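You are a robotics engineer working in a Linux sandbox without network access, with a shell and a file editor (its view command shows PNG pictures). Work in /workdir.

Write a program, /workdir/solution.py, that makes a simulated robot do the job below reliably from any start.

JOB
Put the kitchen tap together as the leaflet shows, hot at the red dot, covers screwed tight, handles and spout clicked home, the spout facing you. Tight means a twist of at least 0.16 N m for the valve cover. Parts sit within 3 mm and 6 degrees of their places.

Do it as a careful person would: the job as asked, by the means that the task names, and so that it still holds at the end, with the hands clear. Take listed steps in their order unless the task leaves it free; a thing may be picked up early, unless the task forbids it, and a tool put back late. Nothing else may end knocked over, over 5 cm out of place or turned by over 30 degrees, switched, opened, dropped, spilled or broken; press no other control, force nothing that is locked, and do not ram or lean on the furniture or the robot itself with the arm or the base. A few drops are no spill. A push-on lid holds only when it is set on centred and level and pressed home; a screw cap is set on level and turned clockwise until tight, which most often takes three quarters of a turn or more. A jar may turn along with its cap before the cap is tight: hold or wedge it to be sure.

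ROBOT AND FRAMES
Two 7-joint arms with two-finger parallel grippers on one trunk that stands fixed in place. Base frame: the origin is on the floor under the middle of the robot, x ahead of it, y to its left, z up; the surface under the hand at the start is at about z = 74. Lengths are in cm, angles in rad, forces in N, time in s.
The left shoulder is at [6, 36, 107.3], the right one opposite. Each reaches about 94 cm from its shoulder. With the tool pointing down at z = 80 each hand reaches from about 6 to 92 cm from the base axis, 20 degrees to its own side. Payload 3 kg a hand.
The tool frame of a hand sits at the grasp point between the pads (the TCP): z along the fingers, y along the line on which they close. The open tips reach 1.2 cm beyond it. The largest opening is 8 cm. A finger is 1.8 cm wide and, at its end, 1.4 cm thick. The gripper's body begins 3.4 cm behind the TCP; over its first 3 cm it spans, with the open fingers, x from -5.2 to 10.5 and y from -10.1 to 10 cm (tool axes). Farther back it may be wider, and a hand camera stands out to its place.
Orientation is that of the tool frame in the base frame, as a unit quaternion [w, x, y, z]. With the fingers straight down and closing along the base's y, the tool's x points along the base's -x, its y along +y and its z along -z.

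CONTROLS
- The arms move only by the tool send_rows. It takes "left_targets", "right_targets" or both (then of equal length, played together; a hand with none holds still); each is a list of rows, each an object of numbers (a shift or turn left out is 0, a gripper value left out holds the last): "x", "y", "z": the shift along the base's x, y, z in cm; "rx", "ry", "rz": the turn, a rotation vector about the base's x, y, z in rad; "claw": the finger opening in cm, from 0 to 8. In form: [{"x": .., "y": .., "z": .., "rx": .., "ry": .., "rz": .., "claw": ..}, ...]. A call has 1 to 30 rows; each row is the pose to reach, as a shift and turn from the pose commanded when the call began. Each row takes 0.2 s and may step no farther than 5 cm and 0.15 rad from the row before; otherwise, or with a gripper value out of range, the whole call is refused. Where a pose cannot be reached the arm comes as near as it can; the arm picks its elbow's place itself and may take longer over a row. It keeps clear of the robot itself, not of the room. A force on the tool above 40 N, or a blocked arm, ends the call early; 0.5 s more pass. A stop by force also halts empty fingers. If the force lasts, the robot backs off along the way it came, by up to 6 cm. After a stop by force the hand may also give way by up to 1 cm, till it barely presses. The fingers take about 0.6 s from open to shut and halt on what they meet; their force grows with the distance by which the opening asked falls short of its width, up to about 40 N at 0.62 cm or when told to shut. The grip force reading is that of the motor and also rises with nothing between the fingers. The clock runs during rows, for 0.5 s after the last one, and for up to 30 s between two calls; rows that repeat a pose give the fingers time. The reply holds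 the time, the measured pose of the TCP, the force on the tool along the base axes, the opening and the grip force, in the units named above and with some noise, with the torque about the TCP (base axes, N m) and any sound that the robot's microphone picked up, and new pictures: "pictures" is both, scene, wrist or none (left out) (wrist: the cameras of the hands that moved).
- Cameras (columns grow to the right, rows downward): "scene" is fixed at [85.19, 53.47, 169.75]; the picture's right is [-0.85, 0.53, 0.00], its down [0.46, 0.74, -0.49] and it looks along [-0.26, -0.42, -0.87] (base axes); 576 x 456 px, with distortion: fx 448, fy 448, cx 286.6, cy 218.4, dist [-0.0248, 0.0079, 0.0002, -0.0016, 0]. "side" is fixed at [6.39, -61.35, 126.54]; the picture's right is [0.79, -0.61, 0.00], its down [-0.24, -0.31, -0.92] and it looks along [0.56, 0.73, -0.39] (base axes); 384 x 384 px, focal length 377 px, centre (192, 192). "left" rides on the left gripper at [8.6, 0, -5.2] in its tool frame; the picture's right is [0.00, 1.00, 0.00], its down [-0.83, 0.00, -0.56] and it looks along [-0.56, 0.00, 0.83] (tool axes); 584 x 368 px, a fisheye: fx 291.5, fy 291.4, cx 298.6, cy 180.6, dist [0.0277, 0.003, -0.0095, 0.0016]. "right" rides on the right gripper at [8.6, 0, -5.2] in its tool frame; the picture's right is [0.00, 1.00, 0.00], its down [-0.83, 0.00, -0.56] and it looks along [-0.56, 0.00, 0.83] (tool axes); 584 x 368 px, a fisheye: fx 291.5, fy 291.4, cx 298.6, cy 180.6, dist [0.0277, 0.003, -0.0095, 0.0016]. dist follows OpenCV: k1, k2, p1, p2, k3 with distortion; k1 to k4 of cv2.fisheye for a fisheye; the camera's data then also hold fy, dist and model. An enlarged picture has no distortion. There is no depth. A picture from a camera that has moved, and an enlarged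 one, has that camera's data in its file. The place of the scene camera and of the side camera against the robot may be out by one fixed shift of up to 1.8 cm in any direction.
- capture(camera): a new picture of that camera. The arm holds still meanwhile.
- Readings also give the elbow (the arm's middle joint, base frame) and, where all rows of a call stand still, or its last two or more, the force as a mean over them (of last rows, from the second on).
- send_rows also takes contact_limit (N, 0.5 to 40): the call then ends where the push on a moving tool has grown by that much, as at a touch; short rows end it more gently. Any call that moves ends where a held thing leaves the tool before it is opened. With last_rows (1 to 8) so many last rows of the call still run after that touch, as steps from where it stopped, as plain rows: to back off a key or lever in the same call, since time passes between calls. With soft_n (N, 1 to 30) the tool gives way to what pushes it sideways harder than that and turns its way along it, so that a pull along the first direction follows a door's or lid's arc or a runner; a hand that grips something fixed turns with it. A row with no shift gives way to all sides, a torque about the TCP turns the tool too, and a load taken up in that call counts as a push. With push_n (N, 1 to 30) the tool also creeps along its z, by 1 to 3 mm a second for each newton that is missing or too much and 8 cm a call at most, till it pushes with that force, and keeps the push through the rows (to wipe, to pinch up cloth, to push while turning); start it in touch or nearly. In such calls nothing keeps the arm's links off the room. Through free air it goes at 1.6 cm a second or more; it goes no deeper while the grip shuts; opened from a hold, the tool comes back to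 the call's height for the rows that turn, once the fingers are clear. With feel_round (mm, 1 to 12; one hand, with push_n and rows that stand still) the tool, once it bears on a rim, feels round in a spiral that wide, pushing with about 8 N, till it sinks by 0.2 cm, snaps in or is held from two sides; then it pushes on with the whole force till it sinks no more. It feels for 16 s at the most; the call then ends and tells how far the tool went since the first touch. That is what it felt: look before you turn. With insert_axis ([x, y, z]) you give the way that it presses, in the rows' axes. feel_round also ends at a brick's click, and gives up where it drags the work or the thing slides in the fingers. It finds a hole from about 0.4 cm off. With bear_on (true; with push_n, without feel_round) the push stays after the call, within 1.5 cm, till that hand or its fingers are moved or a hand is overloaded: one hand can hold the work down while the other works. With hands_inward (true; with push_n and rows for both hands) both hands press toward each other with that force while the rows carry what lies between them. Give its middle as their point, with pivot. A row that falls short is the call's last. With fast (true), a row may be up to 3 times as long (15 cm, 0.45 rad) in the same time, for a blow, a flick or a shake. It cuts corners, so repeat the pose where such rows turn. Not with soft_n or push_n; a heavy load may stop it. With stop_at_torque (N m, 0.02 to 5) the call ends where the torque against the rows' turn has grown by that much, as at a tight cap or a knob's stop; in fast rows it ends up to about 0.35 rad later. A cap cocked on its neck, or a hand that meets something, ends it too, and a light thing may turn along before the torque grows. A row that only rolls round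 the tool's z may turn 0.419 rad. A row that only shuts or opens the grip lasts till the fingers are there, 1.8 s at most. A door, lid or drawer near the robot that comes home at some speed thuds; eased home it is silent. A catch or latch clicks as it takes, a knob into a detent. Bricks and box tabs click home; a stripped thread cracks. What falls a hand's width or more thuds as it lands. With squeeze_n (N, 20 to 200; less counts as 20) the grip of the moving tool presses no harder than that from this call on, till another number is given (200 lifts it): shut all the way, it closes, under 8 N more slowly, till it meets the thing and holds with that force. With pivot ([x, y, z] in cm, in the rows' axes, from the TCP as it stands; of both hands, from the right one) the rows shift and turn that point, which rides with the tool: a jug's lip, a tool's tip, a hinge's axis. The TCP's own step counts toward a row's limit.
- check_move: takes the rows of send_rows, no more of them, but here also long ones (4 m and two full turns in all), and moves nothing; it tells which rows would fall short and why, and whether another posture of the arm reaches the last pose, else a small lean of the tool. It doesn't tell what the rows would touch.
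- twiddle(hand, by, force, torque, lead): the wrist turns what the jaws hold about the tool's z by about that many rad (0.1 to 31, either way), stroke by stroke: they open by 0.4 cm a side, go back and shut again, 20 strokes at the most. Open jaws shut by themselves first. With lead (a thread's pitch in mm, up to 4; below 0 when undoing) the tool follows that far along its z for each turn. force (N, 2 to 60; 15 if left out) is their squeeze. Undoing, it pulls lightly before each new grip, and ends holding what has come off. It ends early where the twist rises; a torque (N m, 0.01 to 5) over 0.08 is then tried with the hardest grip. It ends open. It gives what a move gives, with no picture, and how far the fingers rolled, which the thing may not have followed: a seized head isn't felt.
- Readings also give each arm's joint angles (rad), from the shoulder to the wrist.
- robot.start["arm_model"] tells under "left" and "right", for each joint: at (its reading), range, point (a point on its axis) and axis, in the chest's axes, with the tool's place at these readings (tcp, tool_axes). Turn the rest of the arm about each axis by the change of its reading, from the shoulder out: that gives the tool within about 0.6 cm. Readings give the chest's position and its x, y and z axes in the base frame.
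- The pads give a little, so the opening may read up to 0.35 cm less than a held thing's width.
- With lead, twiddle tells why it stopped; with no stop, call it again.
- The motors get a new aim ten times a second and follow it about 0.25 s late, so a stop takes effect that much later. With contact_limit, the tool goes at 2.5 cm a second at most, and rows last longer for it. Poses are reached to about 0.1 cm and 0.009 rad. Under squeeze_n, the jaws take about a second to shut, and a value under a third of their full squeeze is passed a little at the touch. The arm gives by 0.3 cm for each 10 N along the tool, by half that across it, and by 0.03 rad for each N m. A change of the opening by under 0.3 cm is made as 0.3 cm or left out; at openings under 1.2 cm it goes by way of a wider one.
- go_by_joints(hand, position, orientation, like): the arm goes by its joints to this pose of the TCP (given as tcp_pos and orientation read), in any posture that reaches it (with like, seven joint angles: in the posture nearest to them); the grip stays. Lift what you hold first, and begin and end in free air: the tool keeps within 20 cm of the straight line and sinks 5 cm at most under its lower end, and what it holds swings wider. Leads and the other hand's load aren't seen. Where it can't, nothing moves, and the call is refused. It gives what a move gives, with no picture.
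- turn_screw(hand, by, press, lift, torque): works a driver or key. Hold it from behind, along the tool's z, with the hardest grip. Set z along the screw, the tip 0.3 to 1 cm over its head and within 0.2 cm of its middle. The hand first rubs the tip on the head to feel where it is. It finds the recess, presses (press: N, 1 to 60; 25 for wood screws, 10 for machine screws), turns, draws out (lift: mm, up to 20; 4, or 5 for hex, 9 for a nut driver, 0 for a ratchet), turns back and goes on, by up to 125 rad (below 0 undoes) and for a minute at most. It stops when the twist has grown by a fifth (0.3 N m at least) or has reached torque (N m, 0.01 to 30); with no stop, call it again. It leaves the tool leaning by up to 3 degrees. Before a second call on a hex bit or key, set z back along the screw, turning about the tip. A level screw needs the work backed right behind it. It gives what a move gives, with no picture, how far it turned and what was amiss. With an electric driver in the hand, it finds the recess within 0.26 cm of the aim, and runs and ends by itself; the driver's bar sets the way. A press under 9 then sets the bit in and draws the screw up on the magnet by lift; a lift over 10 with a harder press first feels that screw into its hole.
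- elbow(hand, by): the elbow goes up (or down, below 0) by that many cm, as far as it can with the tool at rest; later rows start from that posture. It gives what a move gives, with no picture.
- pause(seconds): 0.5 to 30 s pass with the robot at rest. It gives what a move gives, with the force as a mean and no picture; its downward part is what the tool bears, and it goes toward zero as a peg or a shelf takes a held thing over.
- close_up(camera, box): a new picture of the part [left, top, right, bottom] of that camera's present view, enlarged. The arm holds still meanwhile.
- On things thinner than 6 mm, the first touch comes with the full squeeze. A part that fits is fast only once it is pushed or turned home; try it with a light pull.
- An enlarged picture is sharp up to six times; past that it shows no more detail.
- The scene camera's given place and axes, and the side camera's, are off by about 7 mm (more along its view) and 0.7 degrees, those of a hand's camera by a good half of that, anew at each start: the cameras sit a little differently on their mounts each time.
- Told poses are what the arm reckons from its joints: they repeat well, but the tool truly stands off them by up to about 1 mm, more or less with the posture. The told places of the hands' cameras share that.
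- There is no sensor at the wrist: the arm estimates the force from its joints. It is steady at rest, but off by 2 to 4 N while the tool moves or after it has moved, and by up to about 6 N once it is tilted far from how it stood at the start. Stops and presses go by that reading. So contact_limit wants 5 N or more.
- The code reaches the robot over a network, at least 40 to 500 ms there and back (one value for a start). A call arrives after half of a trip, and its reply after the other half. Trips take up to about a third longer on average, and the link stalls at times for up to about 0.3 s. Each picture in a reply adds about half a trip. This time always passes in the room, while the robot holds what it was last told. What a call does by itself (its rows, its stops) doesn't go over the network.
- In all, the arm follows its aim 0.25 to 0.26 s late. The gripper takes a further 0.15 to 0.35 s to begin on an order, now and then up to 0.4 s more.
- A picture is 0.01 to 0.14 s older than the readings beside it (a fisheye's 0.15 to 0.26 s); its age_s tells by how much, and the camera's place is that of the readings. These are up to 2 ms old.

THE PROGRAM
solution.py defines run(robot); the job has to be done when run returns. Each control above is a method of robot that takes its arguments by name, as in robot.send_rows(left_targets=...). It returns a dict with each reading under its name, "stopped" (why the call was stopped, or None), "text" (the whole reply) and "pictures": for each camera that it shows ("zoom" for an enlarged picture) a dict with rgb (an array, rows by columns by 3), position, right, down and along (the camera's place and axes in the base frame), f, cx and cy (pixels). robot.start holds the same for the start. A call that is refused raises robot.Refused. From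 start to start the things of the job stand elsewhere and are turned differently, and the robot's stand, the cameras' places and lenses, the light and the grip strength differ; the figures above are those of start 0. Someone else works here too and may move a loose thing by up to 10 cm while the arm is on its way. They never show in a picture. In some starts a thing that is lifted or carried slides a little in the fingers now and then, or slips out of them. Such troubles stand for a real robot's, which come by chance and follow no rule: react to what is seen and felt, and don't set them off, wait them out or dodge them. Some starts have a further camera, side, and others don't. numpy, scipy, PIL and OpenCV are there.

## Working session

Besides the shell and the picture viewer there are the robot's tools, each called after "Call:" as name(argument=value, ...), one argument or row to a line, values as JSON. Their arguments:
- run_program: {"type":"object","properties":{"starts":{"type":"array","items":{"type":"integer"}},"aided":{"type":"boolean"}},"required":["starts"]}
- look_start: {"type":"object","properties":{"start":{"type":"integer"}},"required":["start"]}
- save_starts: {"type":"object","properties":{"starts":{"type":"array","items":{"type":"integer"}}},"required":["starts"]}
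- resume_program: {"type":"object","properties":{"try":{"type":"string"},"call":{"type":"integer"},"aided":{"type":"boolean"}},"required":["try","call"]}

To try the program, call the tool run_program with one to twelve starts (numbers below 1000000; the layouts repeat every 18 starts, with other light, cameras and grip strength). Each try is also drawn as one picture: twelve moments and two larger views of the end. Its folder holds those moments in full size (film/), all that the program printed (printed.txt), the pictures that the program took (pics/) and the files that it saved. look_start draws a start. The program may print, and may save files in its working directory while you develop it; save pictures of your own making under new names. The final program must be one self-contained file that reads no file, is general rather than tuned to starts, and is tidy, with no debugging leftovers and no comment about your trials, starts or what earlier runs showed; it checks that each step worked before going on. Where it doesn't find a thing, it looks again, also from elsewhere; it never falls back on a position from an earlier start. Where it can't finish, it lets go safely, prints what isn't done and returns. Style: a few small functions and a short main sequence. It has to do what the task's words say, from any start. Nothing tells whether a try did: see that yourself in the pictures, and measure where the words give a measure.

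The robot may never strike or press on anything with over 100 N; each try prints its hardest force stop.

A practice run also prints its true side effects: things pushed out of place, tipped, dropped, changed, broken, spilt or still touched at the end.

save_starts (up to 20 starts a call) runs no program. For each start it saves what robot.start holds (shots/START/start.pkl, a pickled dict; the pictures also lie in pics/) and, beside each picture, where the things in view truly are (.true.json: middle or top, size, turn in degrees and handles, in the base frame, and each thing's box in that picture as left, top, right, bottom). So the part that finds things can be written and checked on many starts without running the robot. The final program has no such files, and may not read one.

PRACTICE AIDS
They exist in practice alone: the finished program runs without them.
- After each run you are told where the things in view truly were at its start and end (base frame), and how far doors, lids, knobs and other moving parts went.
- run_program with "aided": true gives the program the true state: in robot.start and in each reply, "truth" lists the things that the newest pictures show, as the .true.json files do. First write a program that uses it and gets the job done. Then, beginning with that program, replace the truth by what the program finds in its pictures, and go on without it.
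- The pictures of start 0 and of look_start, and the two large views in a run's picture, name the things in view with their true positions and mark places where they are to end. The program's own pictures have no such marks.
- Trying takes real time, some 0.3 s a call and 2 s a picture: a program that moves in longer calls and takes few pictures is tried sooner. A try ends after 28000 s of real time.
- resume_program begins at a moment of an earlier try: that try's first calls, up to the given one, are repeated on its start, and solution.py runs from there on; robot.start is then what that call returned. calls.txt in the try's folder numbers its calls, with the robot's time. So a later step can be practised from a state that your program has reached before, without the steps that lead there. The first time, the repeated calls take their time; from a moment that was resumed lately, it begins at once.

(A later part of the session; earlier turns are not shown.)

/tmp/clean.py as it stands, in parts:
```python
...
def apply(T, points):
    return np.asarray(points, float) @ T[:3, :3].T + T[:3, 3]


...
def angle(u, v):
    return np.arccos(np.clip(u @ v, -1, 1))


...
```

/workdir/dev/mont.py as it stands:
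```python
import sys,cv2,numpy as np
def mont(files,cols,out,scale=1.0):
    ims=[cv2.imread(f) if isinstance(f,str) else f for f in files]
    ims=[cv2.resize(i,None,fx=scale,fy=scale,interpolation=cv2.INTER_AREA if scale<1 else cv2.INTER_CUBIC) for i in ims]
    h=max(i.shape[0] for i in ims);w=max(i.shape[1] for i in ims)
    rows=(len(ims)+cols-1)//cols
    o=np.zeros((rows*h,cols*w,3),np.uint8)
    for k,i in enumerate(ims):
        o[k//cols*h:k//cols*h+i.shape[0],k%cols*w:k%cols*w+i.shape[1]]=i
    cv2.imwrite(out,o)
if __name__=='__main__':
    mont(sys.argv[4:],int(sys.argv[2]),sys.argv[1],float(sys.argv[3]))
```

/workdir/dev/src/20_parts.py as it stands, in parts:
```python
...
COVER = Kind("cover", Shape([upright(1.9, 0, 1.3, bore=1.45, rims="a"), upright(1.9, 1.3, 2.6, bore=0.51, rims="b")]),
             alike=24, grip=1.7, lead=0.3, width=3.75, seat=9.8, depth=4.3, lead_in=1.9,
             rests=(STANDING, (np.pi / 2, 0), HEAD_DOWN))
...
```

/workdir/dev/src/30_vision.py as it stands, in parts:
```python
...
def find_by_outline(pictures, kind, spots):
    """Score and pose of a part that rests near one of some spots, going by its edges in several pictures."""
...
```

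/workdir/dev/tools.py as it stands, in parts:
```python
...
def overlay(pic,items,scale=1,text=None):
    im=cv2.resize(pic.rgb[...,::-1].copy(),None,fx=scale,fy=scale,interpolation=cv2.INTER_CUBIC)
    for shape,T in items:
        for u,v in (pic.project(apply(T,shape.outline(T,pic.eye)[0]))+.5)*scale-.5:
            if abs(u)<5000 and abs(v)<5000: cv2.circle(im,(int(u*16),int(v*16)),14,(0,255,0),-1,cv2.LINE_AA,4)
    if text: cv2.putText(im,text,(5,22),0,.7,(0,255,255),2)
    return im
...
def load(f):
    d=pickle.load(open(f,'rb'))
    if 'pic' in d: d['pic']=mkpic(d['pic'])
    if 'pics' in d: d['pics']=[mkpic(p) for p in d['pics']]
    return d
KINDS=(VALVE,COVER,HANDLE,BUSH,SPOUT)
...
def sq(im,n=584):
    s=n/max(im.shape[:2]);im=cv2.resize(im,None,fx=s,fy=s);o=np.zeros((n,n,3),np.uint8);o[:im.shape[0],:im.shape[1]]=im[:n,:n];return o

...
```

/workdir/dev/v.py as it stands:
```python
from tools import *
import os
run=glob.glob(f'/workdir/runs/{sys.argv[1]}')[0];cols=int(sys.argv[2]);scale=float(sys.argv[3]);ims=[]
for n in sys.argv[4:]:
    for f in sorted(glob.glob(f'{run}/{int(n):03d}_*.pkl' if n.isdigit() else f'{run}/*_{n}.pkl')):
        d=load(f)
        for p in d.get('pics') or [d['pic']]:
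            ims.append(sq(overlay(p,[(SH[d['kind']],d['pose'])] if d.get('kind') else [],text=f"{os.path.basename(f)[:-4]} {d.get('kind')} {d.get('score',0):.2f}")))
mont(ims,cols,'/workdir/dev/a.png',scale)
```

View /workdir/dev/a.png

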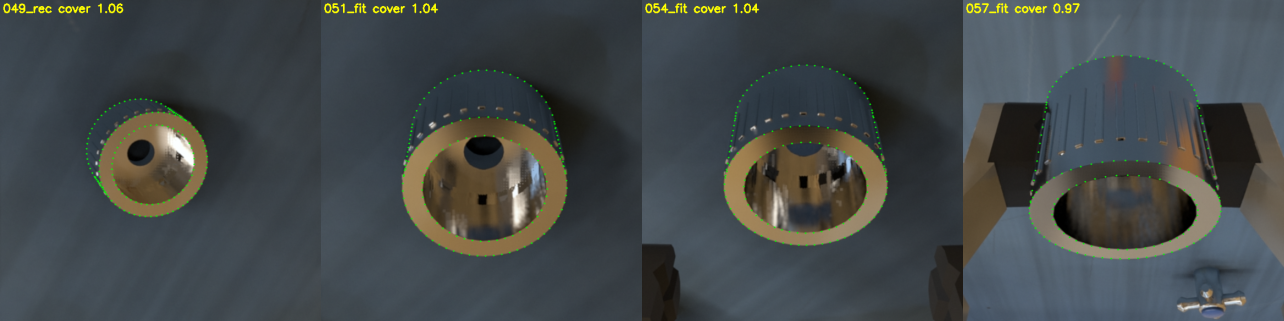

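Call:
run_program(
  starts=[149,150,151,152,153,154,155,156,157,158,159,160],
)

```text
start 149: the program ran to its end; ended at 741 s after 292 calls; force stops 0; side effects: none; picture: runs/077_start149/film.png
truly, at the start (base frame, cm): hot tap valve middle [64.0, 13.6, 77.0], turned -170.0 degrees; cold tap valve middle [64.3, 2.6, 77.0], turned 85.0 degrees; spout bush middle [57.7, -10.9, 75.4], turned -105.0 degrees; valve cover middle [91.4, 26.7, 75.3], turned -160.0 degrees; hot tap handle middle [59.5, -19.7, 75.6], turned -93.0 degrees; valve cover middle [68.4, 35.2, 75.3], turned 111.0 degrees; cold tap handle middle [63.1, -29.9, 75.6], turned 43.0 degrees; tap spout middle [79.9, -31.5, 75.2], turned -129.0 degrees
truly, at the end (base frame, cm): hot tap valve middle [74.5, 6.5, 85.5], turned 150.0 degrees; cold tap valve middle [74.5, -8.5, 85.5], turned 150.0 degrees; spout bush middle [74.5, -1.0, 83.3], turned -147.0 degrees; valve cover middle [74.5, -8.5, 85.1], turned 154.0 degrees; hot tap handle middle [74.5, 6.5, 88.6], turned -90.0 degrees; valve cover middle [74.5, 6.5, 85.1], turned 75.0 degrees; cold tap handle middle [74.5, -8.5, 88.6], turned 0.0 degrees; tap spout middle [68.5, -1.0, 91.9], turned -90.0 degrees
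The tap is together.

start 150: the program ran to its end; ended at 800 s after 323 calls; force stops 0; side effects: none; picture: runs/077_start150/film.png
truly, at the start (base frame, cm): hot tap valve middle [80.2, 18.2, 77.0], turned 54.0 degrees; cold tap valve middle [49.8, 30.3, 77.0], turned 89.0 degrees; spout bush middle [64.5, 27.3, 75.4], turned 70.0 degrees; valve cover middle [78.4, 32.1, 75.3], turned -23.0 degrees; hot tap handle middle [59.8, -15.8, 75.6], turned 75.0 degrees; valve cover middle [63.1, 39.5, 75.3], turned -31.0 degrees; cold tap handle middle [71.1, -23.2, 75.6], turned -177.0 degrees; tap spout middle [83.5, -23.6, 75.2], turned -129.0 degrees
truly, at the end (base frame, cm): hot tap valve middle [74.5, 11.6, 85.5], turned 90.0 degrees; cold tap valve middle [74.5, -3.4, 85.5], turned -95.0 degrees; spout bush middle [74.5, 4.0, 83.3], turned 52.0 degrees; valve cover middle [74.5, -3.5, 85.1], turned -67.0 degrees; hot tap handle middle [74.5, 11.6, 88.6], turned 91.0 degrees; valve cover middle [74.5, 11.5, 85.1], turned -45.0 degrees; cold tap handle middle [74.5, -3.4, 88.6], turned -180.0 degrees; tap spout middle [68.5, 4.1, 91.9], turned -91.0 degrees
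Trying again: the valve slipped out of the fingers.
Trying again: the cover is not where it was.
The tap is together.

start 151: the program ran to its end; ended at 816 s after 313 calls; force stops 1, the hardest at 76 N; side effects: none; picture: runs/077_start151/film.png
truly, at the start (base frame, cm): hot tap valve middle [59.7, 15.3, 77.0], turned -42.0 degrees; cold tap valve middle [80.7, 10.1, 77.0], turned 34.0 degrees; spout bush middle [71.4, 49.4, 75.4], turned -3.0 degrees; valve cover middle [92.6, 31.3, 75.3], turned 84.0 degrees; hot tap handle middle [46.9, 0.2, 75.6], turned 57.0 degrees; valve cover middle [81.9, 38.2, 75.3], turned -119.0 degrees; cold tap handle middle [55.5, -19.7, 75.6], turned -18.0 degrees; tap spout middle [76.5, -23.1, 75.2], turned -130.0 degrees
truly, at the end (base frame, cm): hot tap valve middle [69.5, 16.6, 85.5], turned -150.0 degrees; cold tap valve middle [69.5, 1.5, 85.5], turned 152.0 degrees; spout bush middle [69.5, 9.0, 83.3], turned -3.0 degrees; valve cover middle [69.5, 1.5, 85.1], turned -148.0 degrees; hot tap handle middle [69.5, 16.6, 88.6], turned 90.0 degrees; valve cover middle [69.5, 16.5, 85.1], turned -149.0 degrees; cold tap handle middle [69.5, 1.5, 88.6], turned -1.0 degrees; tap spout middle [63.5, 9.0, 91.9], turned -90.0 degrees
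The tap is together.

start 152: the program ran to its end; ended at 706 s after 283 calls; force stops 0; side effects: none; picture: runs/077_start152/film.png
truly, at the start (base frame, cm): hot tap valve middle [46.2, 27.8, 77.0], turned -15.0 degrees; cold tap valve middle [54.3, -3.3, 77.0], turned 62.0 degrees; spout bush middle [42.9, -7.9, 75.4], turned -141.0 degrees; valve cover middle [78.9, 18.7, 75.3], turned -74.0 degrees; hot tap handle middle [52.8, -19.6, 75.6], turned 133.0 degrees; valve cover middle [68.0, 42.3, 75.3], turned -90.0 degrees; cold tap handle middle [56.2, -31.3, 75.6], turned 94.0 degrees; tap spout middle [73.4, -27.6, 75.2], turned -133.0 degrees; tap leaflet middle [94.5, -6.9, 87.3], turned -92.0 degrees
truly, at the end (base frame, cm): hot tap valve middle [64.5, 6.5, 85.5], turned -30.0 degrees; cold tap valve middle [64.6, -8.5, 85.5], turned -30.0 degrees; spout bush middle [64.6, -1.1, 83.3], turned -92.0 degrees; valve cover middle [64.5, -8.5, 85.1], turned -110.0 degrees; hot tap handle middle [64.5, 6.5, 88.6], turned -180.0 degrees; valve cover middle [64.5, 6.5, 85.1], turned -127.0 degrees; cold tap handle middle [64.6, -8.5, 88.6], turned 89.0 degrees; tap spout middle [58.5, -1.0, 91.9], turned -90.0 degrees
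The tap is together.

start 153: the program ran to its end; ended at 858 s after 350 calls; force stops 0; side effects: none; picture: runs/077_start153/film.png
truly, at the start (base frame, cm): hot tap valve middle [63.5, -9.5, 77.0], turned 67.0 degrees; cold tap valve middle [64.1, 8.8, 77.0], turned -17.0 degrees; spout bush middle [68.4, 21.6, 75.4], turned -141.0 degrees; valve cover middle [83.8, 22.8, 75.3], turned -159.0 degrees; hot tap handle middle [47.0, -8.3, 75.6], turned -137.0 degrees; valve cover middle [78.6, 31.9, 75.3], turned -179.0 degrees; cold tap handle middle [55.3, -27.3, 75.6], turned -136.0 degrees; tap spout middle [82.4, -38.2, 75.2], turned -154.0 degrees
truly, at the end (base frame, cm): hot tap valve middle [74.5, 1.6, 85.5], turned 31.0 degrees; cold tap valve middle [74.5, -13.5, 85.5], turned -30.0 degrees; spout bush middle [68.4, 21.6, 75.4], turned -141.0 degrees; valve cover middle [76.2, 11.1, 76.2], turned 177.0 degrees; hot tap handle middle [47.0, -8.3, 75.6], turned -137.0 degrees; valve cover middle [74.5, 1.5, 85.1], turned 153.0 degrees; cold tap handle middle [55.3, -27.3, 75.6], turned -136.0 degrees; tap spout middle [82.4, -38.2, 75.2], turned -154.0 degrees
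Trying again: the cover slipped out of the fingers.
Trying again: the cover slipped out of the fingers.
Stopped: the cover is nowhere to be seen. Not done: cold cover, hot handle, cold handle, middle bush, middle spout.

start 154: the program ran to its end; ended at 795 s after 287 calls; force stops 0; side effects: none; picture: runs/077_start154/film.png
truly, at the start (base frame, cm): hot tap valve middle [63.8, 47.8, 77.0], turned 149.0 degrees; cold tap valve middle [47.3, 23.3, 77.0], turned -106.0 degrees; spout bush middle [83.9, 32.4, 75.4], turned 14.0 degrees; valve cover middle [67.5, 39.7, 75.3], turned 172.0 degrees; hot tap handle middle [49.0, -22.8, 75.6], turned -156.0 degrees; valve cover middle [47.7, 36.4, 75.3], turned -94.0 degrees; cold tap handle middle [57.8, -21.8, 75.6], turned 88.0 degrees; tap spout middle [70.7, -16.8, 75.2], turned -121.0 degrees; tap leaflet middle [93.0, 6.9, 87.3], turned -86.0 degrees
truly, at the end (base frame, cm): hot tap valve middle [64.5, 16.5, 85.5], turned 90.0 degrees; cold tap valve middle [64.4, 1.5, 85.5], turned -150.0 degrees; spout bush middle [64.6, 8.9, 83.3], turned -1.0 degrees; valve cover middle [64.5, 16.5, 85.1], turned 151.0 degrees; hot tap handle middle [64.5, 16.5, 88.6], turned -90.0 degrees; valve cover middle [64.5, 1.5, 85.1], turned -120.0 degrees; cold tap handle middle [64.4, 1.5, 88.6], turned 90.0 degrees; tap spout middle [58.5, 8.9, 91.9], turned -89.0 degrees
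The tap is together.

start 155: the program ran to its end; ended at 769 s after 306 calls; force stops 1, the hardest at 40 N; side effects: none; picture: runs/077_start155/film.png
truly, at the start (base frame, cm): hot tap valve middle [63.8, 29.1, 77.0], turned 56.0 degrees; cold tap valve middle [53.5, 7.3, 77.0], turned -71.0 degrees; spout bush middle [86.3, 24.4, 75.4], turned -80.0 degrees; valve cover middle [82.7, 45.8, 75.3], turned -98.0 degrees; hot tap handle middle [58.1, -3.6, 75.6], turned -24.0 degrees; valve cover middle [74.9, 39.2, 75.3], turned -154.0 degrees; cold tap handle middle [66.1, -14.4, 75.6], turned 36.0 degrees; tap spout middle [82.2, -16.2, 75.2], turned -124.0 degrees
truly, at the end (base frame, cm): hot tap valve middle [74.5, 16.5, 85.5], turned 30.0 degrees; cold tap valve middle [74.5, 1.5, 85.5], turned -30.0 degrees; spout bush middle [74.5, 8.9, 83.3], turned -59.0 degrees; valve cover middle [74.5, 16.5, 85.1], turned -159.0 degrees; hot tap handle middle [74.5, 16.5, 88.6], turned 0.0 degrees; valve cover middle [74.5, 1.5, 85.1], turned 160.0 degrees; cold tap handle middle [74.5, 1.5, 88.6], turned 0.0 degrees; tap spout middle [68.5, 8.9, 91.9], turned -89.0 degrees
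The tap is together.

start 156: the program ran to its end; ended at 786 s after 286 calls; force stops 0; side effects: none; picture: runs/077_start156/film.png
truly, at the start (base frame, cm): hot tap valve middle [61.6, 27.5, 77.0], turned 63.0 degrees; cold tap valve middle [68.7, 28.6, 77.0], turned 86.0 degrees; spout bush middle [58.1, -8.2, 75.4], turned 156.0 degrees; valve cover middle [86.4, 34.2, 75.3], turned 38.0 degrees; hot tap handle middle [58.8, -16.3, 75.6], turned -65.0 degrees; valve cover middle [74.6, 37.7, 75.3], turned -62.0 degrees; cold tap handle middle [46.6, -23.1, 75.6], turned 23.0 degrees; tap spout middle [74.2, -32.4, 75.2], turned -122.0 degrees
truly, at the end (base frame, cm): hot tap valve middle [69.5, 6.5, 85.5], turned -30.0 degrees; cold tap valve middle [69.6, -8.4, 85.5], turned 91.0 degrees; spout bush middle [69.5, -0.9, 83.3], turned 153.0 degrees; valve cover middle [69.5, -8.5, 85.1], turned -9.0 degrees; hot tap handle middle [69.5, 6.5, 88.6], turned -1.0 degrees; valve cover middle [69.5, 6.5, 85.1], turned -100.0 degrees; cold tap handle middle [69.6, -8.4, 88.6], turned 1.0 degrees; tap spout middle [63.5, -1.0, 91.9], turned -90.0 degrees
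The tap is together.

start 157: the program ran to its end; ended at 751 s after 304 calls; force stops 0; side effects: none; picture: runs/077_start157/film.png
truly, at the start (base frame, cm): hot tap valve middle [47.2, 22.3, 77.0], turned -173.0 degrees; cold tap valve middle [78.5, 26.3, 77.0], turned 89.0 degrees; spout bush middle [55.1, 9.6, 75.4], turned -127.0 degrees; valve cover middle [73.3, 48.8, 75.3], turned -20.0 degrees; hot tap handle middle [50.3, 2.0, 75.6], turned -2.0 degrees; valve cover middle [60.0, 45.5, 75.3], turned -100.0 degrees; cold tap handle middle [54.7, -11.1, 75.6], turned -99.0 degrees; tap spout middle [70.8, -16.1, 75.2], turned -119.0 degrees
truly, at the end (base frame, cm): hot tap valve middle [64.5, 21.6, 85.5], turned -150.0 degrees; cold tap valve middle [64.5, 6.6, 85.5], turned -30.0 degrees; spout bush middle [64.6, 14.1, 83.2], turned -152.0 degrees; valve cover middle [64.5, 21.5, 85.1], turned -36.0 degrees; hot tap handle middle [64.5, 21.6, 88.6], turned 0.0 degrees; valve cover middle [64.5, 6.5, 85.1], turned -132.0 degrees; cold tap handle middle [64.5, 6.6, 88.6], turned -90.0 degrees; tap spout middle [58.5, 14.0, 91.9], turned -90.0 degrees
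Trying again: the cover is not where it was.
The tap is together.

start 158: the program ran to its end; ended at 863 s after 321 calls; force stops 0; side effects: none; picture: runs/077_start158/film.png
truly, at the start (base frame, cm): hot tap valve middle [71.1, -2.7, 77.0], turned 150.0 degrees; cold tap valve middle [76.6, 8.2, 77.0], turned 118.0 degrees; spout bush middle [50.1, -3.2, 75.4], turned 33.0 degrees; valve cover middle [78.3, 20.8, 75.3], turned 137.0 degrees; hot tap handle middle [48.6, -18.4, 75.6], turned 114.0 degrees; valve cover middle [68.4, 25.7, 75.3], turned 69.0 degrees; cold tap handle middle [42.8, -30.6, 75.6], turned 19.0 degrees; tap spout middle [72.5, -35.4, 75.2], turned -150.0 degrees
truly, at the end (base frame, cm): hot tap valve middle [64.4, 1.5, 85.5], turned -90.0 degrees; cold tap valve middle [64.4, -13.5, 85.5], turned 90.0 degrees; spout bush middle [64.5, -6.0, 83.3], turned 65.0 degrees; valve cover middle [64.5, -13.5, 85.1], turned 70.0 degrees; hot tap handle middle [64.4, 1.5, 88.6], turned 90.0 degrees; valve cover middle [64.5, 1.5, 85.1], turned 44.0 degrees; cold tap handle middle [64.4, -13.5, 88.6], turned 0.0 degrees; tap spout middle [58.5, -6.0, 91.9], turned -90.0 degrees
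Trying again: the bush is not where it was.
The tap is together.

start 159: the program ran to its end; ended at 781 s after 301 calls; force stops 0; side effects: none; picture: runs/077_start159/film.png
truly, at the start (base frame, cm): hot tap valve middle [57.0, 17.1, 77.0], turned -63.0 degrees; cold tap valve middle [77.2, 17.6, 77.0], turned -52.0 degrees; spout bush middle [78.5, 37.4, 75.4], turned 133.0 degrees; valve cover middle [64.8, 49.0, 75.3], turned 175.0 degrees; hot tap handle middle [39.5, 0.8, 75.6], turned 61.0 degrees; valve cover middle [54.3, 34.6, 75.3], turned -174.0 degrees; cold tap handle middle [50.9, -22.0, 75.6], turned -84.0 degrees; tap spout middle [74.3, -22.8, 75.2], turned -119.0 degrees
truly, at the end (base frame, cm): hot tap valve middle [64.5, 16.5, 85.5], turned -156.0 degrees; cold tap valve middle [64.5, 1.4, 85.5], turned -65.0 degrees; spout bush middle [64.6, 9.0, 83.3], turned 119.0 degrees; valve cover middle [64.5, 16.5, 85.1], turned 159.0 degrees; hot tap handle middle [64.5, 16.5, 88.6], turned 90.0 degrees; valve cover middle [64.5, 1.5, 85.1], turned 113.0 degrees; cold tap handle middle [64.5, 1.4, 88.6], turned -90.0 degrees; tap spout middle [58.5, 9.0, 91.9], turned -90.0 degrees
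Trying again: the handle is not where it was.
The tap is together.

start 160: the program ran to its end; ended at 753 s after 292 calls; force stops 0; side effects: none; picture: runs/077_start160/film.png
truly, at the start (base frame, cm): hot tap valve middle [83.6, 0.0, 77.0], turned -109.0 degrees; cold tap valve middle [51.5, 8.4, 77.0], turned -123.0 degrees; spout bush middle [52.1, -10.3, 75.4], turned -150.0 degrees; valve cover middle [84.2, 27.2, 75.3], turned 35.0 degrees; hot tap handle middle [52.9, -19.5, 75.6], turned -35.0 degrees; valve cover middle [57.7, 9.3, 75.3], turned 162.0 degrees; cold tap handle middle [69.0, -39.4, 75.6], turned -152.0 degrees; tap spout middle [83.4, -30.2, 75.2], turned -118.0 degrees
truly, at the end (base frame, cm): hot tap valve middle [69.5, 6.5, 85.5], turned -150.0 degrees; cold tap valve middle [69.5, -8.5, 85.5], turned -89.0 degrees; spout bush middle [69.6, -1.0, 83.3], turned -97.0 degrees; valve cover middle [69.5, 6.5, 85.1], turned -5.0 degrees; hot tap handle middle [69.5, 6.5, 88.6], turned -1.0 degrees; valve cover middle [69.5, -8.5, 85.1], turned 115.0 degrees; cold tap handle middle [69.5, -8.5, 88.6], turned -179.0 degrees; tap spout middle [63.5, -0.9, 91.9], turned -91.0 degrees
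The tap is together.
```

```bash
cd /workdir; for s in 151 155; do echo == $s; grep -v "   fit" runs/077_start$s/log.txt | grep -B5 -A3 "passed its limit" | cut -c1-190; done; echo == 153;  grep -v "   fit" runs/077_start153/log.txt | sed -n '/slipped/,$p' | cut -c1-170 | head -60
```

```text
== 151
  seen bush True (0.05, 0)
PLAN #282 spout  [ 71.1 -12.2  75.2  90. ] ('right', 2.2, array([ 70.6, -27.5,  75.6,   0.7,   0.2,  -1.2]), array([69.1,  8.6, 97.2,  0.9, -0.3,  1.8]), 0) cpu 0.2
  LOAD True 2.29 [ 0.37 -0.19  0.27] [ 0.05  0.   -0.06] true-fit None
  shift [0.17 0.03 0.  ]
  push 8 left 0.2 off [-0.02  0.03] F [-0.1, -1.9, 5.2] True
  # 303 send_ro 788.7 heard: snap STOP the force on the tool passed its limit at 76 N (the readings
  push 30 left -0.05 off [-0.3  -0.06] F [-2.3, -4.3, 1.9] True
  seen spout True (-0.13, 0)
  seen handle True (0.02, 0)
== 155
  seen bush True (0.04, 1)
PLAN #275 spout  [75.5 -6.4 75.2 90. ] ('right', 2.2, array([ 77. , -21.7,  75.6,   0.6,   0.3,  -1.1]), array([74. ,  8.6, 97.2,  0.9, -0.3,  1.8]), 0) cpu 0.3
  LOAD True 2.3 [ 0.1  -0.13  0.27] [ 0.03  0.02 -0.06] true-fit None
  shift [ 0.01 -0.14  0.  ]
  push 8 left 0.23 off [-0.01  0.05] F [0.6, -3.2, 2.9] True
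  # 296 send_ro 741.9 heard: snap STOP the force on the tool passed its limit at 40 N (the readings
  push 30 left 0.08 off [-0.11  0.15] F [-0.4, -1.8, 1.5] True
  seen spout True (-0.03, 1)
  seen handle True (0.12, 0)
== 153
Trying again: the cover slipped out of the fingers.
PLAN #136 cover  [84.  22.8 74.   0. ] ('left', 3.8, array([83.9, 22.8, 76. , -0.1, -0.1, -0.8]), array([74.6,  1.6, 85.8, -0.2, -0. , -1.3]), 0) cpu 1.6
   recognise 50 0.09 handle  [74.72 13.99 74.82 48.13 36.61] cpu 2.1
  # 147 send_ro 286.4 heard: thud STOP the held thing left the tool; the commanded pose is now the 
Trying again: the cover slipped out of the fingers.
   recognise 57 0.4 bush  [76.81 10.32 74.    0.    2.3 ] cpu 3.0
   recognise 58 0.12 handle cold [  77.35   16.11   74.94   61.02 -175.69] cpu 3.0
   recognise 59 0.34 bush  [ 76.1   10.29  76.9  180.     8.53] cpu 3.1
SURVEY 1
   recognise 60 0.52 handle cold [76.46 11.22 74.82 48.13  9.26] cpu 3.6
   recognise 61 0.36 cover  [76.58 11.02 74.    0.   -6.47] cpu 3.0
   recognise 62 0.47 handle  [76.53 11.74 74.82 48.13 19.16] cpu 3.2
   recognise 63 0.03 spout  [  67.76   -8.86   75.2    90.   -174.12] cpu 1.2
  loose [('handle', 'hot', 46.7, -8.1), ('bush', '', 68.4, 21.8), ('handle', 'cold', 54.9, -26.9), ('spout', '', 82.1, -37.9)]
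LEDGE 73 cover 0.77 [76.27 16.23 75.51  0.17 -0.03] cpu 4.4
PLAN #187 cover  [76.3 16.2 75.5  0.2] ('left', 3.8, array([76.3, 16.2, 77.5,  0. , -0. , -1. ]), array([74.6,  1.5, 85.8, -0. , -0. , -1.3]), 0) cpu 2.9
   recognise 75 0.4 handle  [ 77.94  12.35  74.82  48.13 -18.2 ] cpu 2.6
   load True 3.68 [-0.05  0.04  0.  ] [-0.  0. -0.] true-fit None
  shift [-0.04  0.09  0.  ]
  push 8 left 0.66 off [-0.03 -0.04] F [0.9, -1.1, 0.4] True
  seen cover False (0.48, 0)
  touch screw_tight left [74.6  1.5 86.2 -0.  -0.   0.  -1.2]
  # 212 twiddle 486.2 fingers rolled: 18.5
  # 213 twiddle 510.8 fingers rolled: 0.471 STOP the twist at the wrist rose to the torque asked for
  seen cover True (0.05, 0)
SURVEY 1
   recognise 95 0.56 handle cold [76.45 11.23 74.82 48.13 11.24] cpu 2.4
   recognise 96 0.04 spout  [  67.77   -8.67   75.2    90.   -174.39] cpu 1.3
  loose [('handle', 'hot', 46.7, -8.1), ('bush', '', 68.4, 21.8), ('handle', 'cold', 54.9, -26.9), ('spout', '', 82.1, -37.9), ('handle', 'cold', 76.9, 10.1)]
LEDGE 106 cover 0.37 [70.09 14.02 75.73 93.04 89.7 ] cpu 4.2
LEDGE 115 cover 0.34 [68.83  0.1  80.15 88.27 89.25] cpu 11.5
SURVEY 2
  loose [('handle', 'hot', 46.7, -8.1), ('bush', '', 68.4, 21.8), ('handle', 'cold', 54.9, -26.9), ('spout', '', 82.1, -37.9), ('handle', 'cold', 76.9, 10.1)]
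LEDGE 125 cover 0.37 [82.16 17.77 76.79 91.04 -0.64] cpu 3.0
LEDGE 134 cover 0.35 [68.81  0.11 80.4  88.07 89.26] cpu 11.1
SURVEY 3
  loose [('handle', 'hot', 46.7, -8.1), ('bush', '', 68.4, 21.8), ('handle', 'cold', 54.9, -26.9), ('spout', '', 82.1, -37.9), ('handle', 'cold', 76.9, 10.1)]
LEDGE 144 cover 0.37 [82.18 17.73 76.65 91.02 -0.65] cpu 4.7
LEDGE 153 cover 0.35 [68.82  0.06 80.26 88.06 89.27] cpu 14.2
SURVEY 4
   recognise 154 0.03 spout  [  67.83   -9.13   75.2    90.   -172.94] cpu 1.2
  loose [('handle', 'hot', 46.7, -8.1), ('bush', '', 68.4, 21.8), ('handle', 'cold', 54.9, -26.9), ('spout', '', 82.1, -37.9), ('handle', 'cold', 76.9, 10.1)]
LEDGE 164 cover 0.36 [82.14 17.77 76.83 90.92 -0.53] cpu 4.5
LEDGE 173 cover 0.36 [68.86  2.96 80.37 88.21 89.35] cpu 13.0
Stopped: the cover is nowhere to be seen. Not done: cold cover, hot handle, cold handle, middle bush, middle spout.
cpu 163
```

View /workdir/runs/077_start153/film.png

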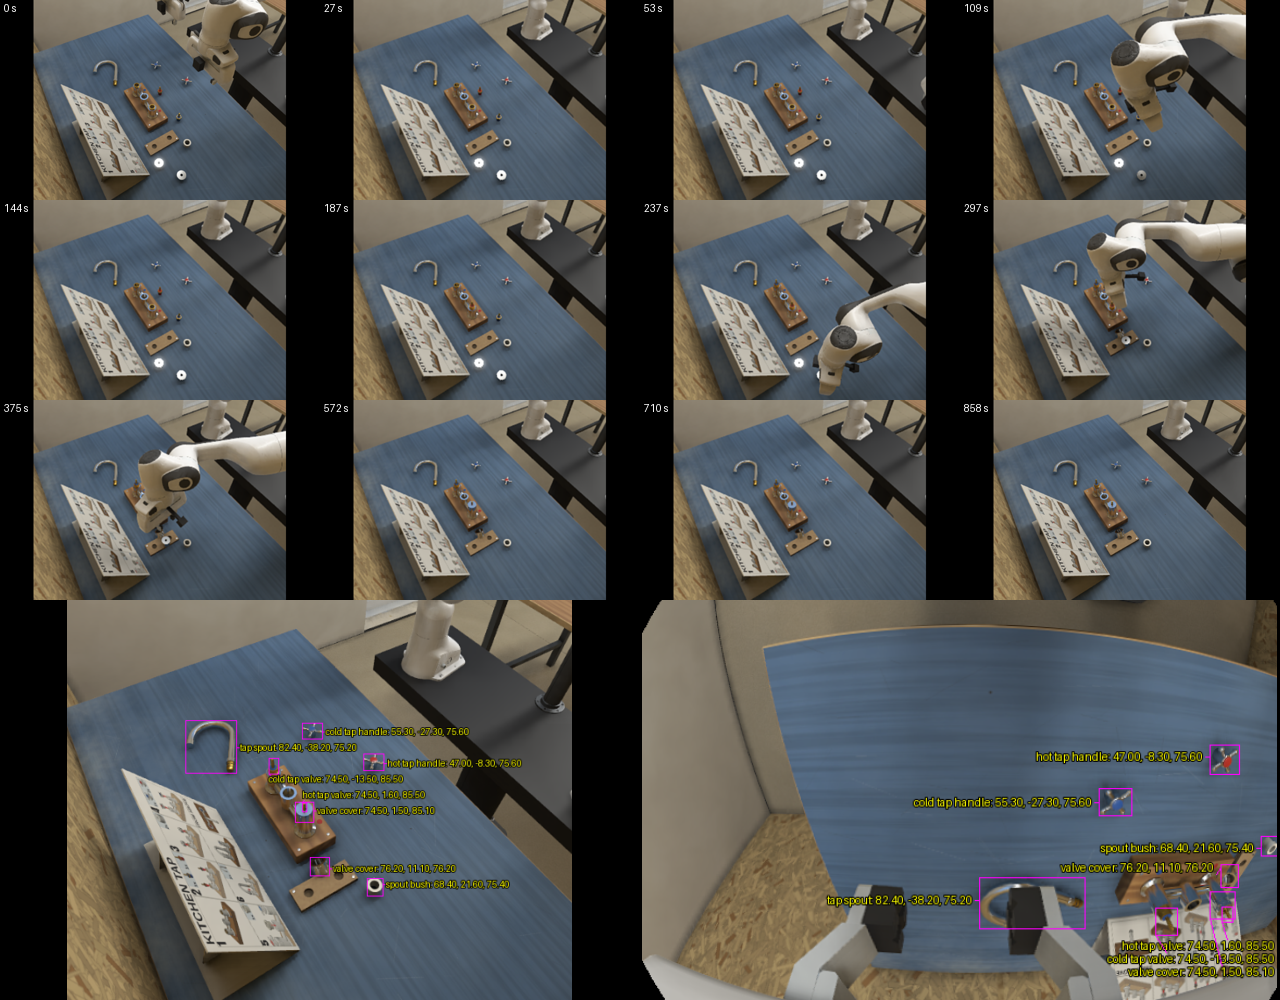

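```bash
cd /workdir/dev; python3 v.py 077_start153 5 0.5 57 59 60 61 62 75 95 106
```

```text
(no output)
```

View /workdir/dev/a.png

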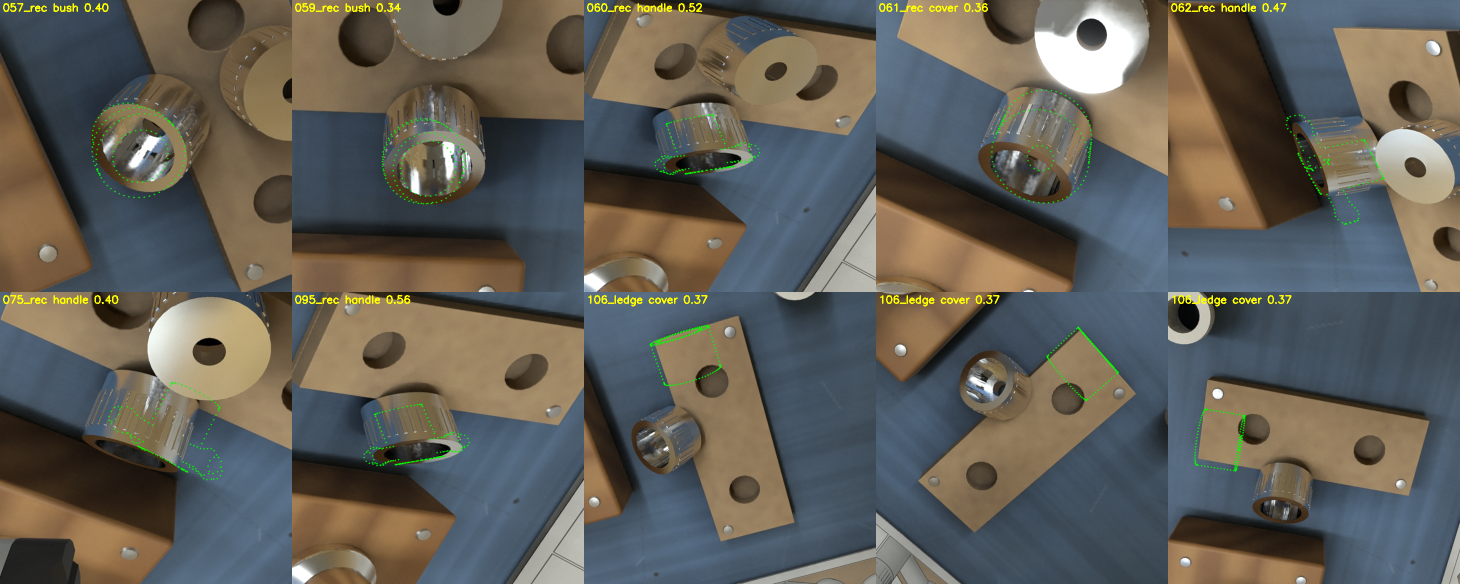

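```bash
cd /workdir; cat runs/0{37,47,51,54,68,71,75,76,77}_*/log.txt | grep "Trying again" | sort | uniq -c | sort -rn; ls -d runs/0{37,47,51,54,68,71,75,76,77}_* | wc -l; grep -h "recognise" runs/0{47,51,54,68,71,75,76,77}_*/log.txt | awk '{k=$4; s=int($3*10)/10; c[k" "s]++} END{for(x in c) print x,c[x]}' | sort -k1,1 -k2,2n | awk '{if($1!=p){printf "\n%s:",$1;p=$1}; printf " %s:%s",$2,$3}'; echo; grep -H "recognise" runs/0{68,71,75,76,77}_*/log.txt | awk '$4>=0.3 && $4<0.75' | cut -c6-130
```

```text
     22 Trying again: no way is found to bring the bush to its place.
     20 Trying again: the right arm fell short.
     15 Trying again: there is no free way for the left arm.
     15 Trying again: the valve slipped out of the fingers.
     15 Trying again: the cover slipped out of the fingers.
     15 Trying again: the cover is not where it was.
     12 Trying again: the handle slipped out of the fingers.
     11 Trying again: the bush is not where it was.
      9 Trying again: the handle is not where it was.
      6 Trying again: practice drop of valve.
      6 Trying again: practice drop of handle.
      4 Trying again: the left arm met something.
      3 Trying again: row 1 steps farther than a row can; nothing moved.
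      3 Trying again: practice drop of bush.
      2 Trying again: the cover in the jaws is not as it should be.
      2 Trying again: the bush slipped out of the fingers.
      2 Trying again: practice drop of cover.
      1 Trying again: the valve in the jaws is not as it should be.
      1 Trying again: the spout does not sit well in the jaws.
      1 Trying again: the cover is not in its place.
      1 Trying again: the bush is not in its place.
      1 Trying again: the bush has slid too far in the jaws.
      1 Trying again: no way is found to bring the valve to its place.
100

bush: 0:2 0.3:2 0.4:1 1:1 1.1:5 1.2:22 1.3:103 1.4:53
cover: 0:5 0.1:1 0.2:1 0.3:1 0.6:2 0.7:1 0.8:3 0.9:27 1:126 1.1:62 1.2:3 1.3:1 1.5:1
handle: 0:42 0.1:7 0.2:2 0.3:2 0.4:2 0.5:3 0.6:1 0.7:3 0.8:25 0.9:47 1:89 1.1:48 1.2:5
spout: 0:3 0.2:1 0.3:1 0.4:3 0.5:5 0.6:5 0.7:14 0.8:12 0.9:14 1:12 1.1:20 1.2:14 1.3:3 1.4:1
valve: 0:4 0.1:1 0.2:1 0.7:3 0.8:11 0.9:108 1:98 1.1:3
068_start102/log.txt:   recognise 10 0.31 spout  [ 77.7  -20.64  75.2   90.     7.9 ] cpu 0.8
068_start102/log.txt:   recognise 11 0.71 spout  [  66.8   -22.82   75.25   90.   -173.88] cpu 0.9
068_start102/log.txt:   recognise 20 0.7 valve hot [61.1  19.46 74.93 85.37 87.59] cpu 2.0
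068_start106/log.txt:   recognise 10 0.73 spout  [  76.36  -21.18   75.25   90.   -171.36] cpu 0.8
068_start109/log.txt:   recognise 8 0.63 cover  [ 68.41 -29.46  75.87  90.    90.24] cpu 2.3
068_start109/log.txt:   recognise 9 0.32 handle cold [ 68.05 -38.08  74.94  61.02 144.95] cpu 2.0
068_start109/log.txt:   recognise 12 0.62 spout  [ 69.7  -20.89  75.25  90.   177.55] cpu 1.1
068_start112/log.txt:   recognise 10 0.58 spout  [  77.48  -23.3    75.25   90.   -177.21] cpu 0.8
071_start117/log.txt:   recognise 10 0.73 spout  [ 81.95 -25.96  75.25  90.   151.05] cpu 1.0
071_start120/log.txt:   recognise 10 0.56 spout  [ 67.96 -20.82  75.25  90.   176.38] cpu 1.2
071_start120/log.txt:   recognise 11 0.53 handle cold [ 76.04 -38.76  74.94  61.02  52.41] cpu 3.5
071_start120/log.txt:   recognise 12 0.35 handle  [ 76.58 -38.    74.94  61.02  73.02] cpu 3.0
071_start124/log.txt:   recognise 10 0.64 spout  [  73.33  -22.98   75.25   90.   -157.69] cpu 0.9
071_start124/log.txt:   recognise 11 0.3 bush  [ 75.45 -24.83  75.33  80.21  95.26] cpu 3.7
075_start127/log.txt:   recognise 8 0.61 cover  [ 68.16 -29.17  75.87  90.    90.04] cpu 2.1
075_start127/log.txt:   recognise 9 0.41 spout  [  68.24  -21.91   75.25   90.   -177.92] cpu 0.8
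075_start130/log.txt:   recognise 10 0.62 spout  [  77.56  -23.07   75.25   90.   -177.21] cpu 0.8
075_start133/log.txt:   recognise 58 0.73 cover  [  49.89   30.74   75.87   90.   -171.7 ] cpu 2.0
076_start142/log.txt:   recognise 10 0.71 spout  [  76.31  -21.22   75.25   90.   -170.24] cpu 1.0
076_start145/log.txt:   recognise 8 0.67 spout  [  68.43  -21.89   75.25   90.   -177.67] cpu 0.7
077_start153/log.txt:   recognise 10 0.73 spout  [ 80.99 -26.26  75.25  90.   154.5 ] cpu 0.8
077_start153/log.txt:   recognise 57 0.4 bush  [76.81 10.32 74.    0.    2.3 ] cpu 3.0
077_start153/log.txt:   recognise 59 0.34 bush  [ 76.1   10.29  76.9  180.     8.53] cpu 3.1
077_start153/log.txt:   recognise 60 0.52 handle cold [76.46 11.22 74.82 48.13  9.26] cpu 3.6
077_start153/log.txt:   recognise 61 0.36 cover  [76.58 11.02 74.    0.   -6.47] cpu 3.0
077_start153/log.txt:   recognise 62 0.47 handle  [76.53 11.74 74.82 48.13 19.16] cpu 3.2
077_start153/log.txt:   recognise 75 0.4 handle  [ 77.94  12.35  74.82  48.13 -18.2 ] cpu 2.6
077_start153/log.txt:   recognise 95 0.56 handle cold [76.45 11.23 74.82 48.13 11.24] cpu 2.4
```

```bash
cd /workdir/dev; cat > t45.py <<'E'
from tools import *
import time
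def leanings(kind): return [*kind.rests,*product(np.arange(1,8)*np.pi/8,np.arange(0,2*np.pi/kind.alike,0.39))]
d=load('/workdir/runs/077_start153/106_ledge.pkl');ims=[]
for kind in KINDS[:4]:
    old=kind.rests;kind.rests=leanings(kind);t=time.time()
    s,T=find_by_outline(d['pics'],kind,np.array([[76.6,10.6,74]]));print(kind.name,len(kind.rests),round(s/kind.clarity,2),apply(T,kind.shape.middle),round(np.degrees(angle(T[:3,2],Z))),round(time.time()-t));kind.rests=old
    if kind is COVER: ims+=[sq(overlay(p,[(kind.shape,T)])) for p in d['pics']]
mont(ims,3,'a.png',.6)
E
python3 t45.py; grep -H LEDGE ../runs/0[4-7]*/log.txt | awk '{c=($3=="handle")?0.6:($3=="spout")?0.5:0.9; printf "%s %s %.2f\n",substr($1,9,12),$3,$4/c}' | sort -k2,2 -k3,3n | awk '{if($2!=p){printf "\n%s:",$2;p=$2}; printf " %s",$3}'
```

```text
valve 23 0.29 [76.296  9.879 76.926] 153 14
cover 10 0.74 [76.194 11.149 76.312] 37 4
handle 40 0.25 [76.804  9.615 76.308] 68 26
bush 10 0.32 [76.731 10.994 75.884] 158 6

bush: 0.30 0.31 0.32 0.33 0.33 0.34 0.36 0.36 0.36 0.37 0.37 0.38 0.47 0.49 0.49 0.49 1.00 1.06
cover: 0.34 0.38 0.39 0.39 0.40 0.40 0.41 0.41 0.41 0.41 0.41 0.42 0.42 0.51 0.51 0.52 0.53 0.86 1.13
```

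View /workdir/dev/a.png

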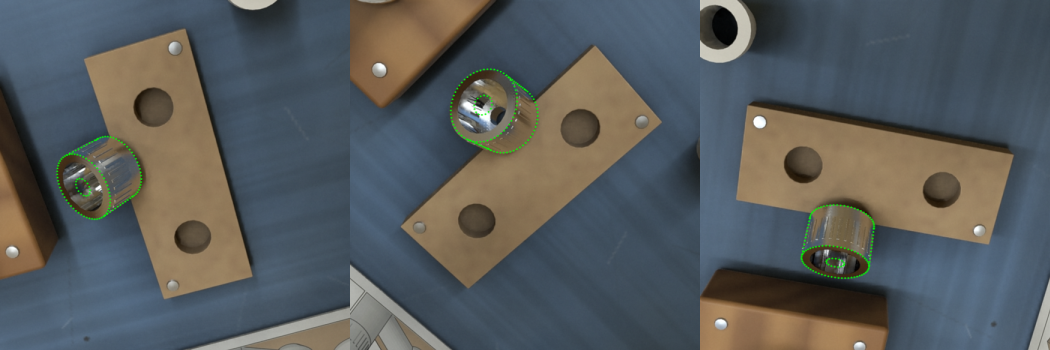

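```bash
cd /workdir/dev; grep -H LEDGE ../runs/0[0-3]*/log.txt ../runs/04[0-6]*/log.txt | cut -c9-110 | head -30; ls ../runs/0[0-4]*/*ledge*.pkl 2>/dev/null | wc -l; cat m_ledge.py | head -40; cat m_drop.py | head -40
```

```text
036_start55/log.txt:LEDGE 11 cover 0.72 [68.87 15.01 75.4   0.   -0.32] cpu 2.9
036_start55/log.txt:LEDGE 20 cover 0.4 [63.6   0.04 79.67 90.   88.16] cpu 7.3
037_start55/log.txt:LEDGE 28 valve 0.83 [72.2 14.9 75.4  0.  59.6] cpu 3.3
037_start55/log.txt:LEDGE 41 valve 0.41 [74.38 15.31 76.33 85.37 88.85] cpu 3.4
037_start55/log.txt:LEDGE 50 valve 0.2 [70.35  1.81 77.8   0.   16.65] cpu 11.2
037_start55/log.txt:LEDGE 60 valve 0.4 [74.37 15.26 76.33 85.37 89.47] cpu 3.8
037_start55/log.txt:LEDGE 69 valve 0.21 [70.26  1.82 77.8   0.   25.29] cpu 9.8
037_start55/log.txt:LEDGE 79 valve 0.41 [74.36 15.27 76.33 85.37 88.97] cpu 3.8
037_start55/log.txt:LEDGE 88 valve 0.22 [70.3   1.8  77.8   0.   25.99] cpu 11.2
037_start55/log.txt:LEDGE 99 valve 0.41 [74.37 15.28 76.33 85.37 88.86] cpu 3.8
037_start55/log.txt:LEDGE 108 valve 0.23 [70.34  1.81 77.8   0.   18.51] cpu 11.2
037_start58/log.txt:LEDGE 47 valve 0.07 [81.02 15.45 76.33 85.37  1.4 ] cpu 3.4
037_start58/log.txt:LEDGE 56 valve 0.76 [70.76 -9.84 77.8   0.    0.29] cpu 10.9
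037_start58/log.txt:LEDGE 130 handle 0.56 [78.41 14.76 75.4   0.    0.33] cpu 11.2
037_start58/log.txt:LEDGE 169 bush 0.25 [74.89 12.4  76.73 80.21  0.  ] cpu 3.2
037_start58/log.txt:LEDGE 178 bush 1.13 [70.64 -9.85 77.8   0.   -0.22] cpu 9.8
037_start60/log.txt:LEDGE 93 cover 0.23 [81.82 27.68 77.27 90.   -0.85] cpu 2.7
037_start60/log.txt:LEDGE 102 cover 0.89 [71.52  7.84 77.8   0.   -0.29] cpu 8.1
037_start60/log.txt:LEDGE 187 handle 0.11 [ 81.32  25.01  76.34  61.02 115.89] cpu 10.5
037_start60/log.txt:LEDGE 196 handle 0.44 [70.6  -6.94 77.8   0.   -0.45] cpu 34.7
037_start62/log.txt:LEDGE 24 valve 0.76 [67.35 20.4  75.4   0.    0.01] cpu 3.8
037_start62/log.txt:LEDGE 51 valve 0.06 [  71.82   20.01   76.33   85.37 -116.52] cpu 3.8
037_start62/log.txt:LEDGE 60 valve 0.62 [60.07 -4.62 77.8   0.    5.43] cpu 8.3
23
# practice only: let parts fall on to the rack or the board instead of bringing them to the tap
_insert=insert;_DONE={}
def insert(bench,arm,goal,place):
    kind=arm.load.kind;key=(kind,place)
    if key in _DONE or (kind.name,place) not in _WHERE: return _insert(bench,arm,goal,place)
    _DONE[key]=1;shape,at,swing=_WHERE[kind.name,place];shape=globals()[shape]
    G=goal.copy();G[:3,3]=apply(bench.fixed[shape],at);T=G@inv(arm.load.pose)
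    while arm.clearance(T,bench.obstacles(),arm.gape+1)<.5: T=raised(T,.5)
    bench.travel(arm,raised(T,8));arm.move(T,step=1);arm.load=None
    arm.send([dict(rx=swing*k,claw=0 if k<1 else arm.gape+1) for k in range(3)]);arm.robot.pause(seconds=1)
    raise Trouble(f'practice drop of {kind.name}')
_WHERE={('valve','hot'):('RACK',(0,0,2.0),.1),('cover','hot'):('TAP',(-3.6,3.7,4.3),0),('handle','hot'):('RACK',(1,0,3),.1),('handle','cold'):('TAP',(-4,-11,4.3),0),('bush','middle'):('TAP',(-3.8,-3.7,4.3),0),('valve','cold'):('TAP',(-3.8,-3.7,4.3),0)}
def run(robot):
    import builtins
    log=open('log.txt','w');real=builtins.print
    globals()['print']=lambda *a,**k: real(*a,file=log,flush=True)
    robot=_Spy(robot);bench=Bench(robot);bench.measure();bench.survey()
    rng=np.random.default_rng(int(robot.start['left_tcp_pos'][0]*100))
    for part in sorted(bench.loose,key=lambda p:p.middle[0]):
        if part not in bench.loose: continue
        try:
            cloud=bench.obstacles(without=part);j=Judge(cloud,part.kind.gape)
            cost,arm,take=min(((j(a,T),a,T) for a in bench.arms for T in grips(part)),key=lambda i:i[0])
            if cost==np.inf: continue
            was=part.middle
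            pick(bench,arm,part,take)
            d=rng.normal(size=2);d=2.0*d/norm(d);rows=[dict(x=float(d[0]*k),y=float(d[1]*k),rx=.05*k,claw=0 if k<1 else 6.) for k in range(5)]
            if part.kind is SPOUT: rows=[dict(claw=6.)]
            arm.send(rows);arm.load=None;robot.pause(seconds=2)
            arm.move(raised(arm.pose,14));arm.capture()
            t=_truth_of(part.kind.name,was);print('DROP',part.kind.name,was,t and {k:v for k,v in t.items() if k!='box'})
            if t:
                for turn in (0,1.3):
                    c=np.array(t['centre']);bench.aim(arm,c,24,arm.heading(c)+turn,.4);p=arm.look(c,part.kind.shape.radius+3)
                    _save('drop',dict(pic=_pic(p),truth=t,name=part.kind.name,tint=arm.table_tint,fixed={_name(k):v for k,v in bench.fixed.items()}))
        except Trouble as e:
            print('trouble',e);arm.load=None;arm.jaws(6);arm.move(raised(arm.pose,10))
```

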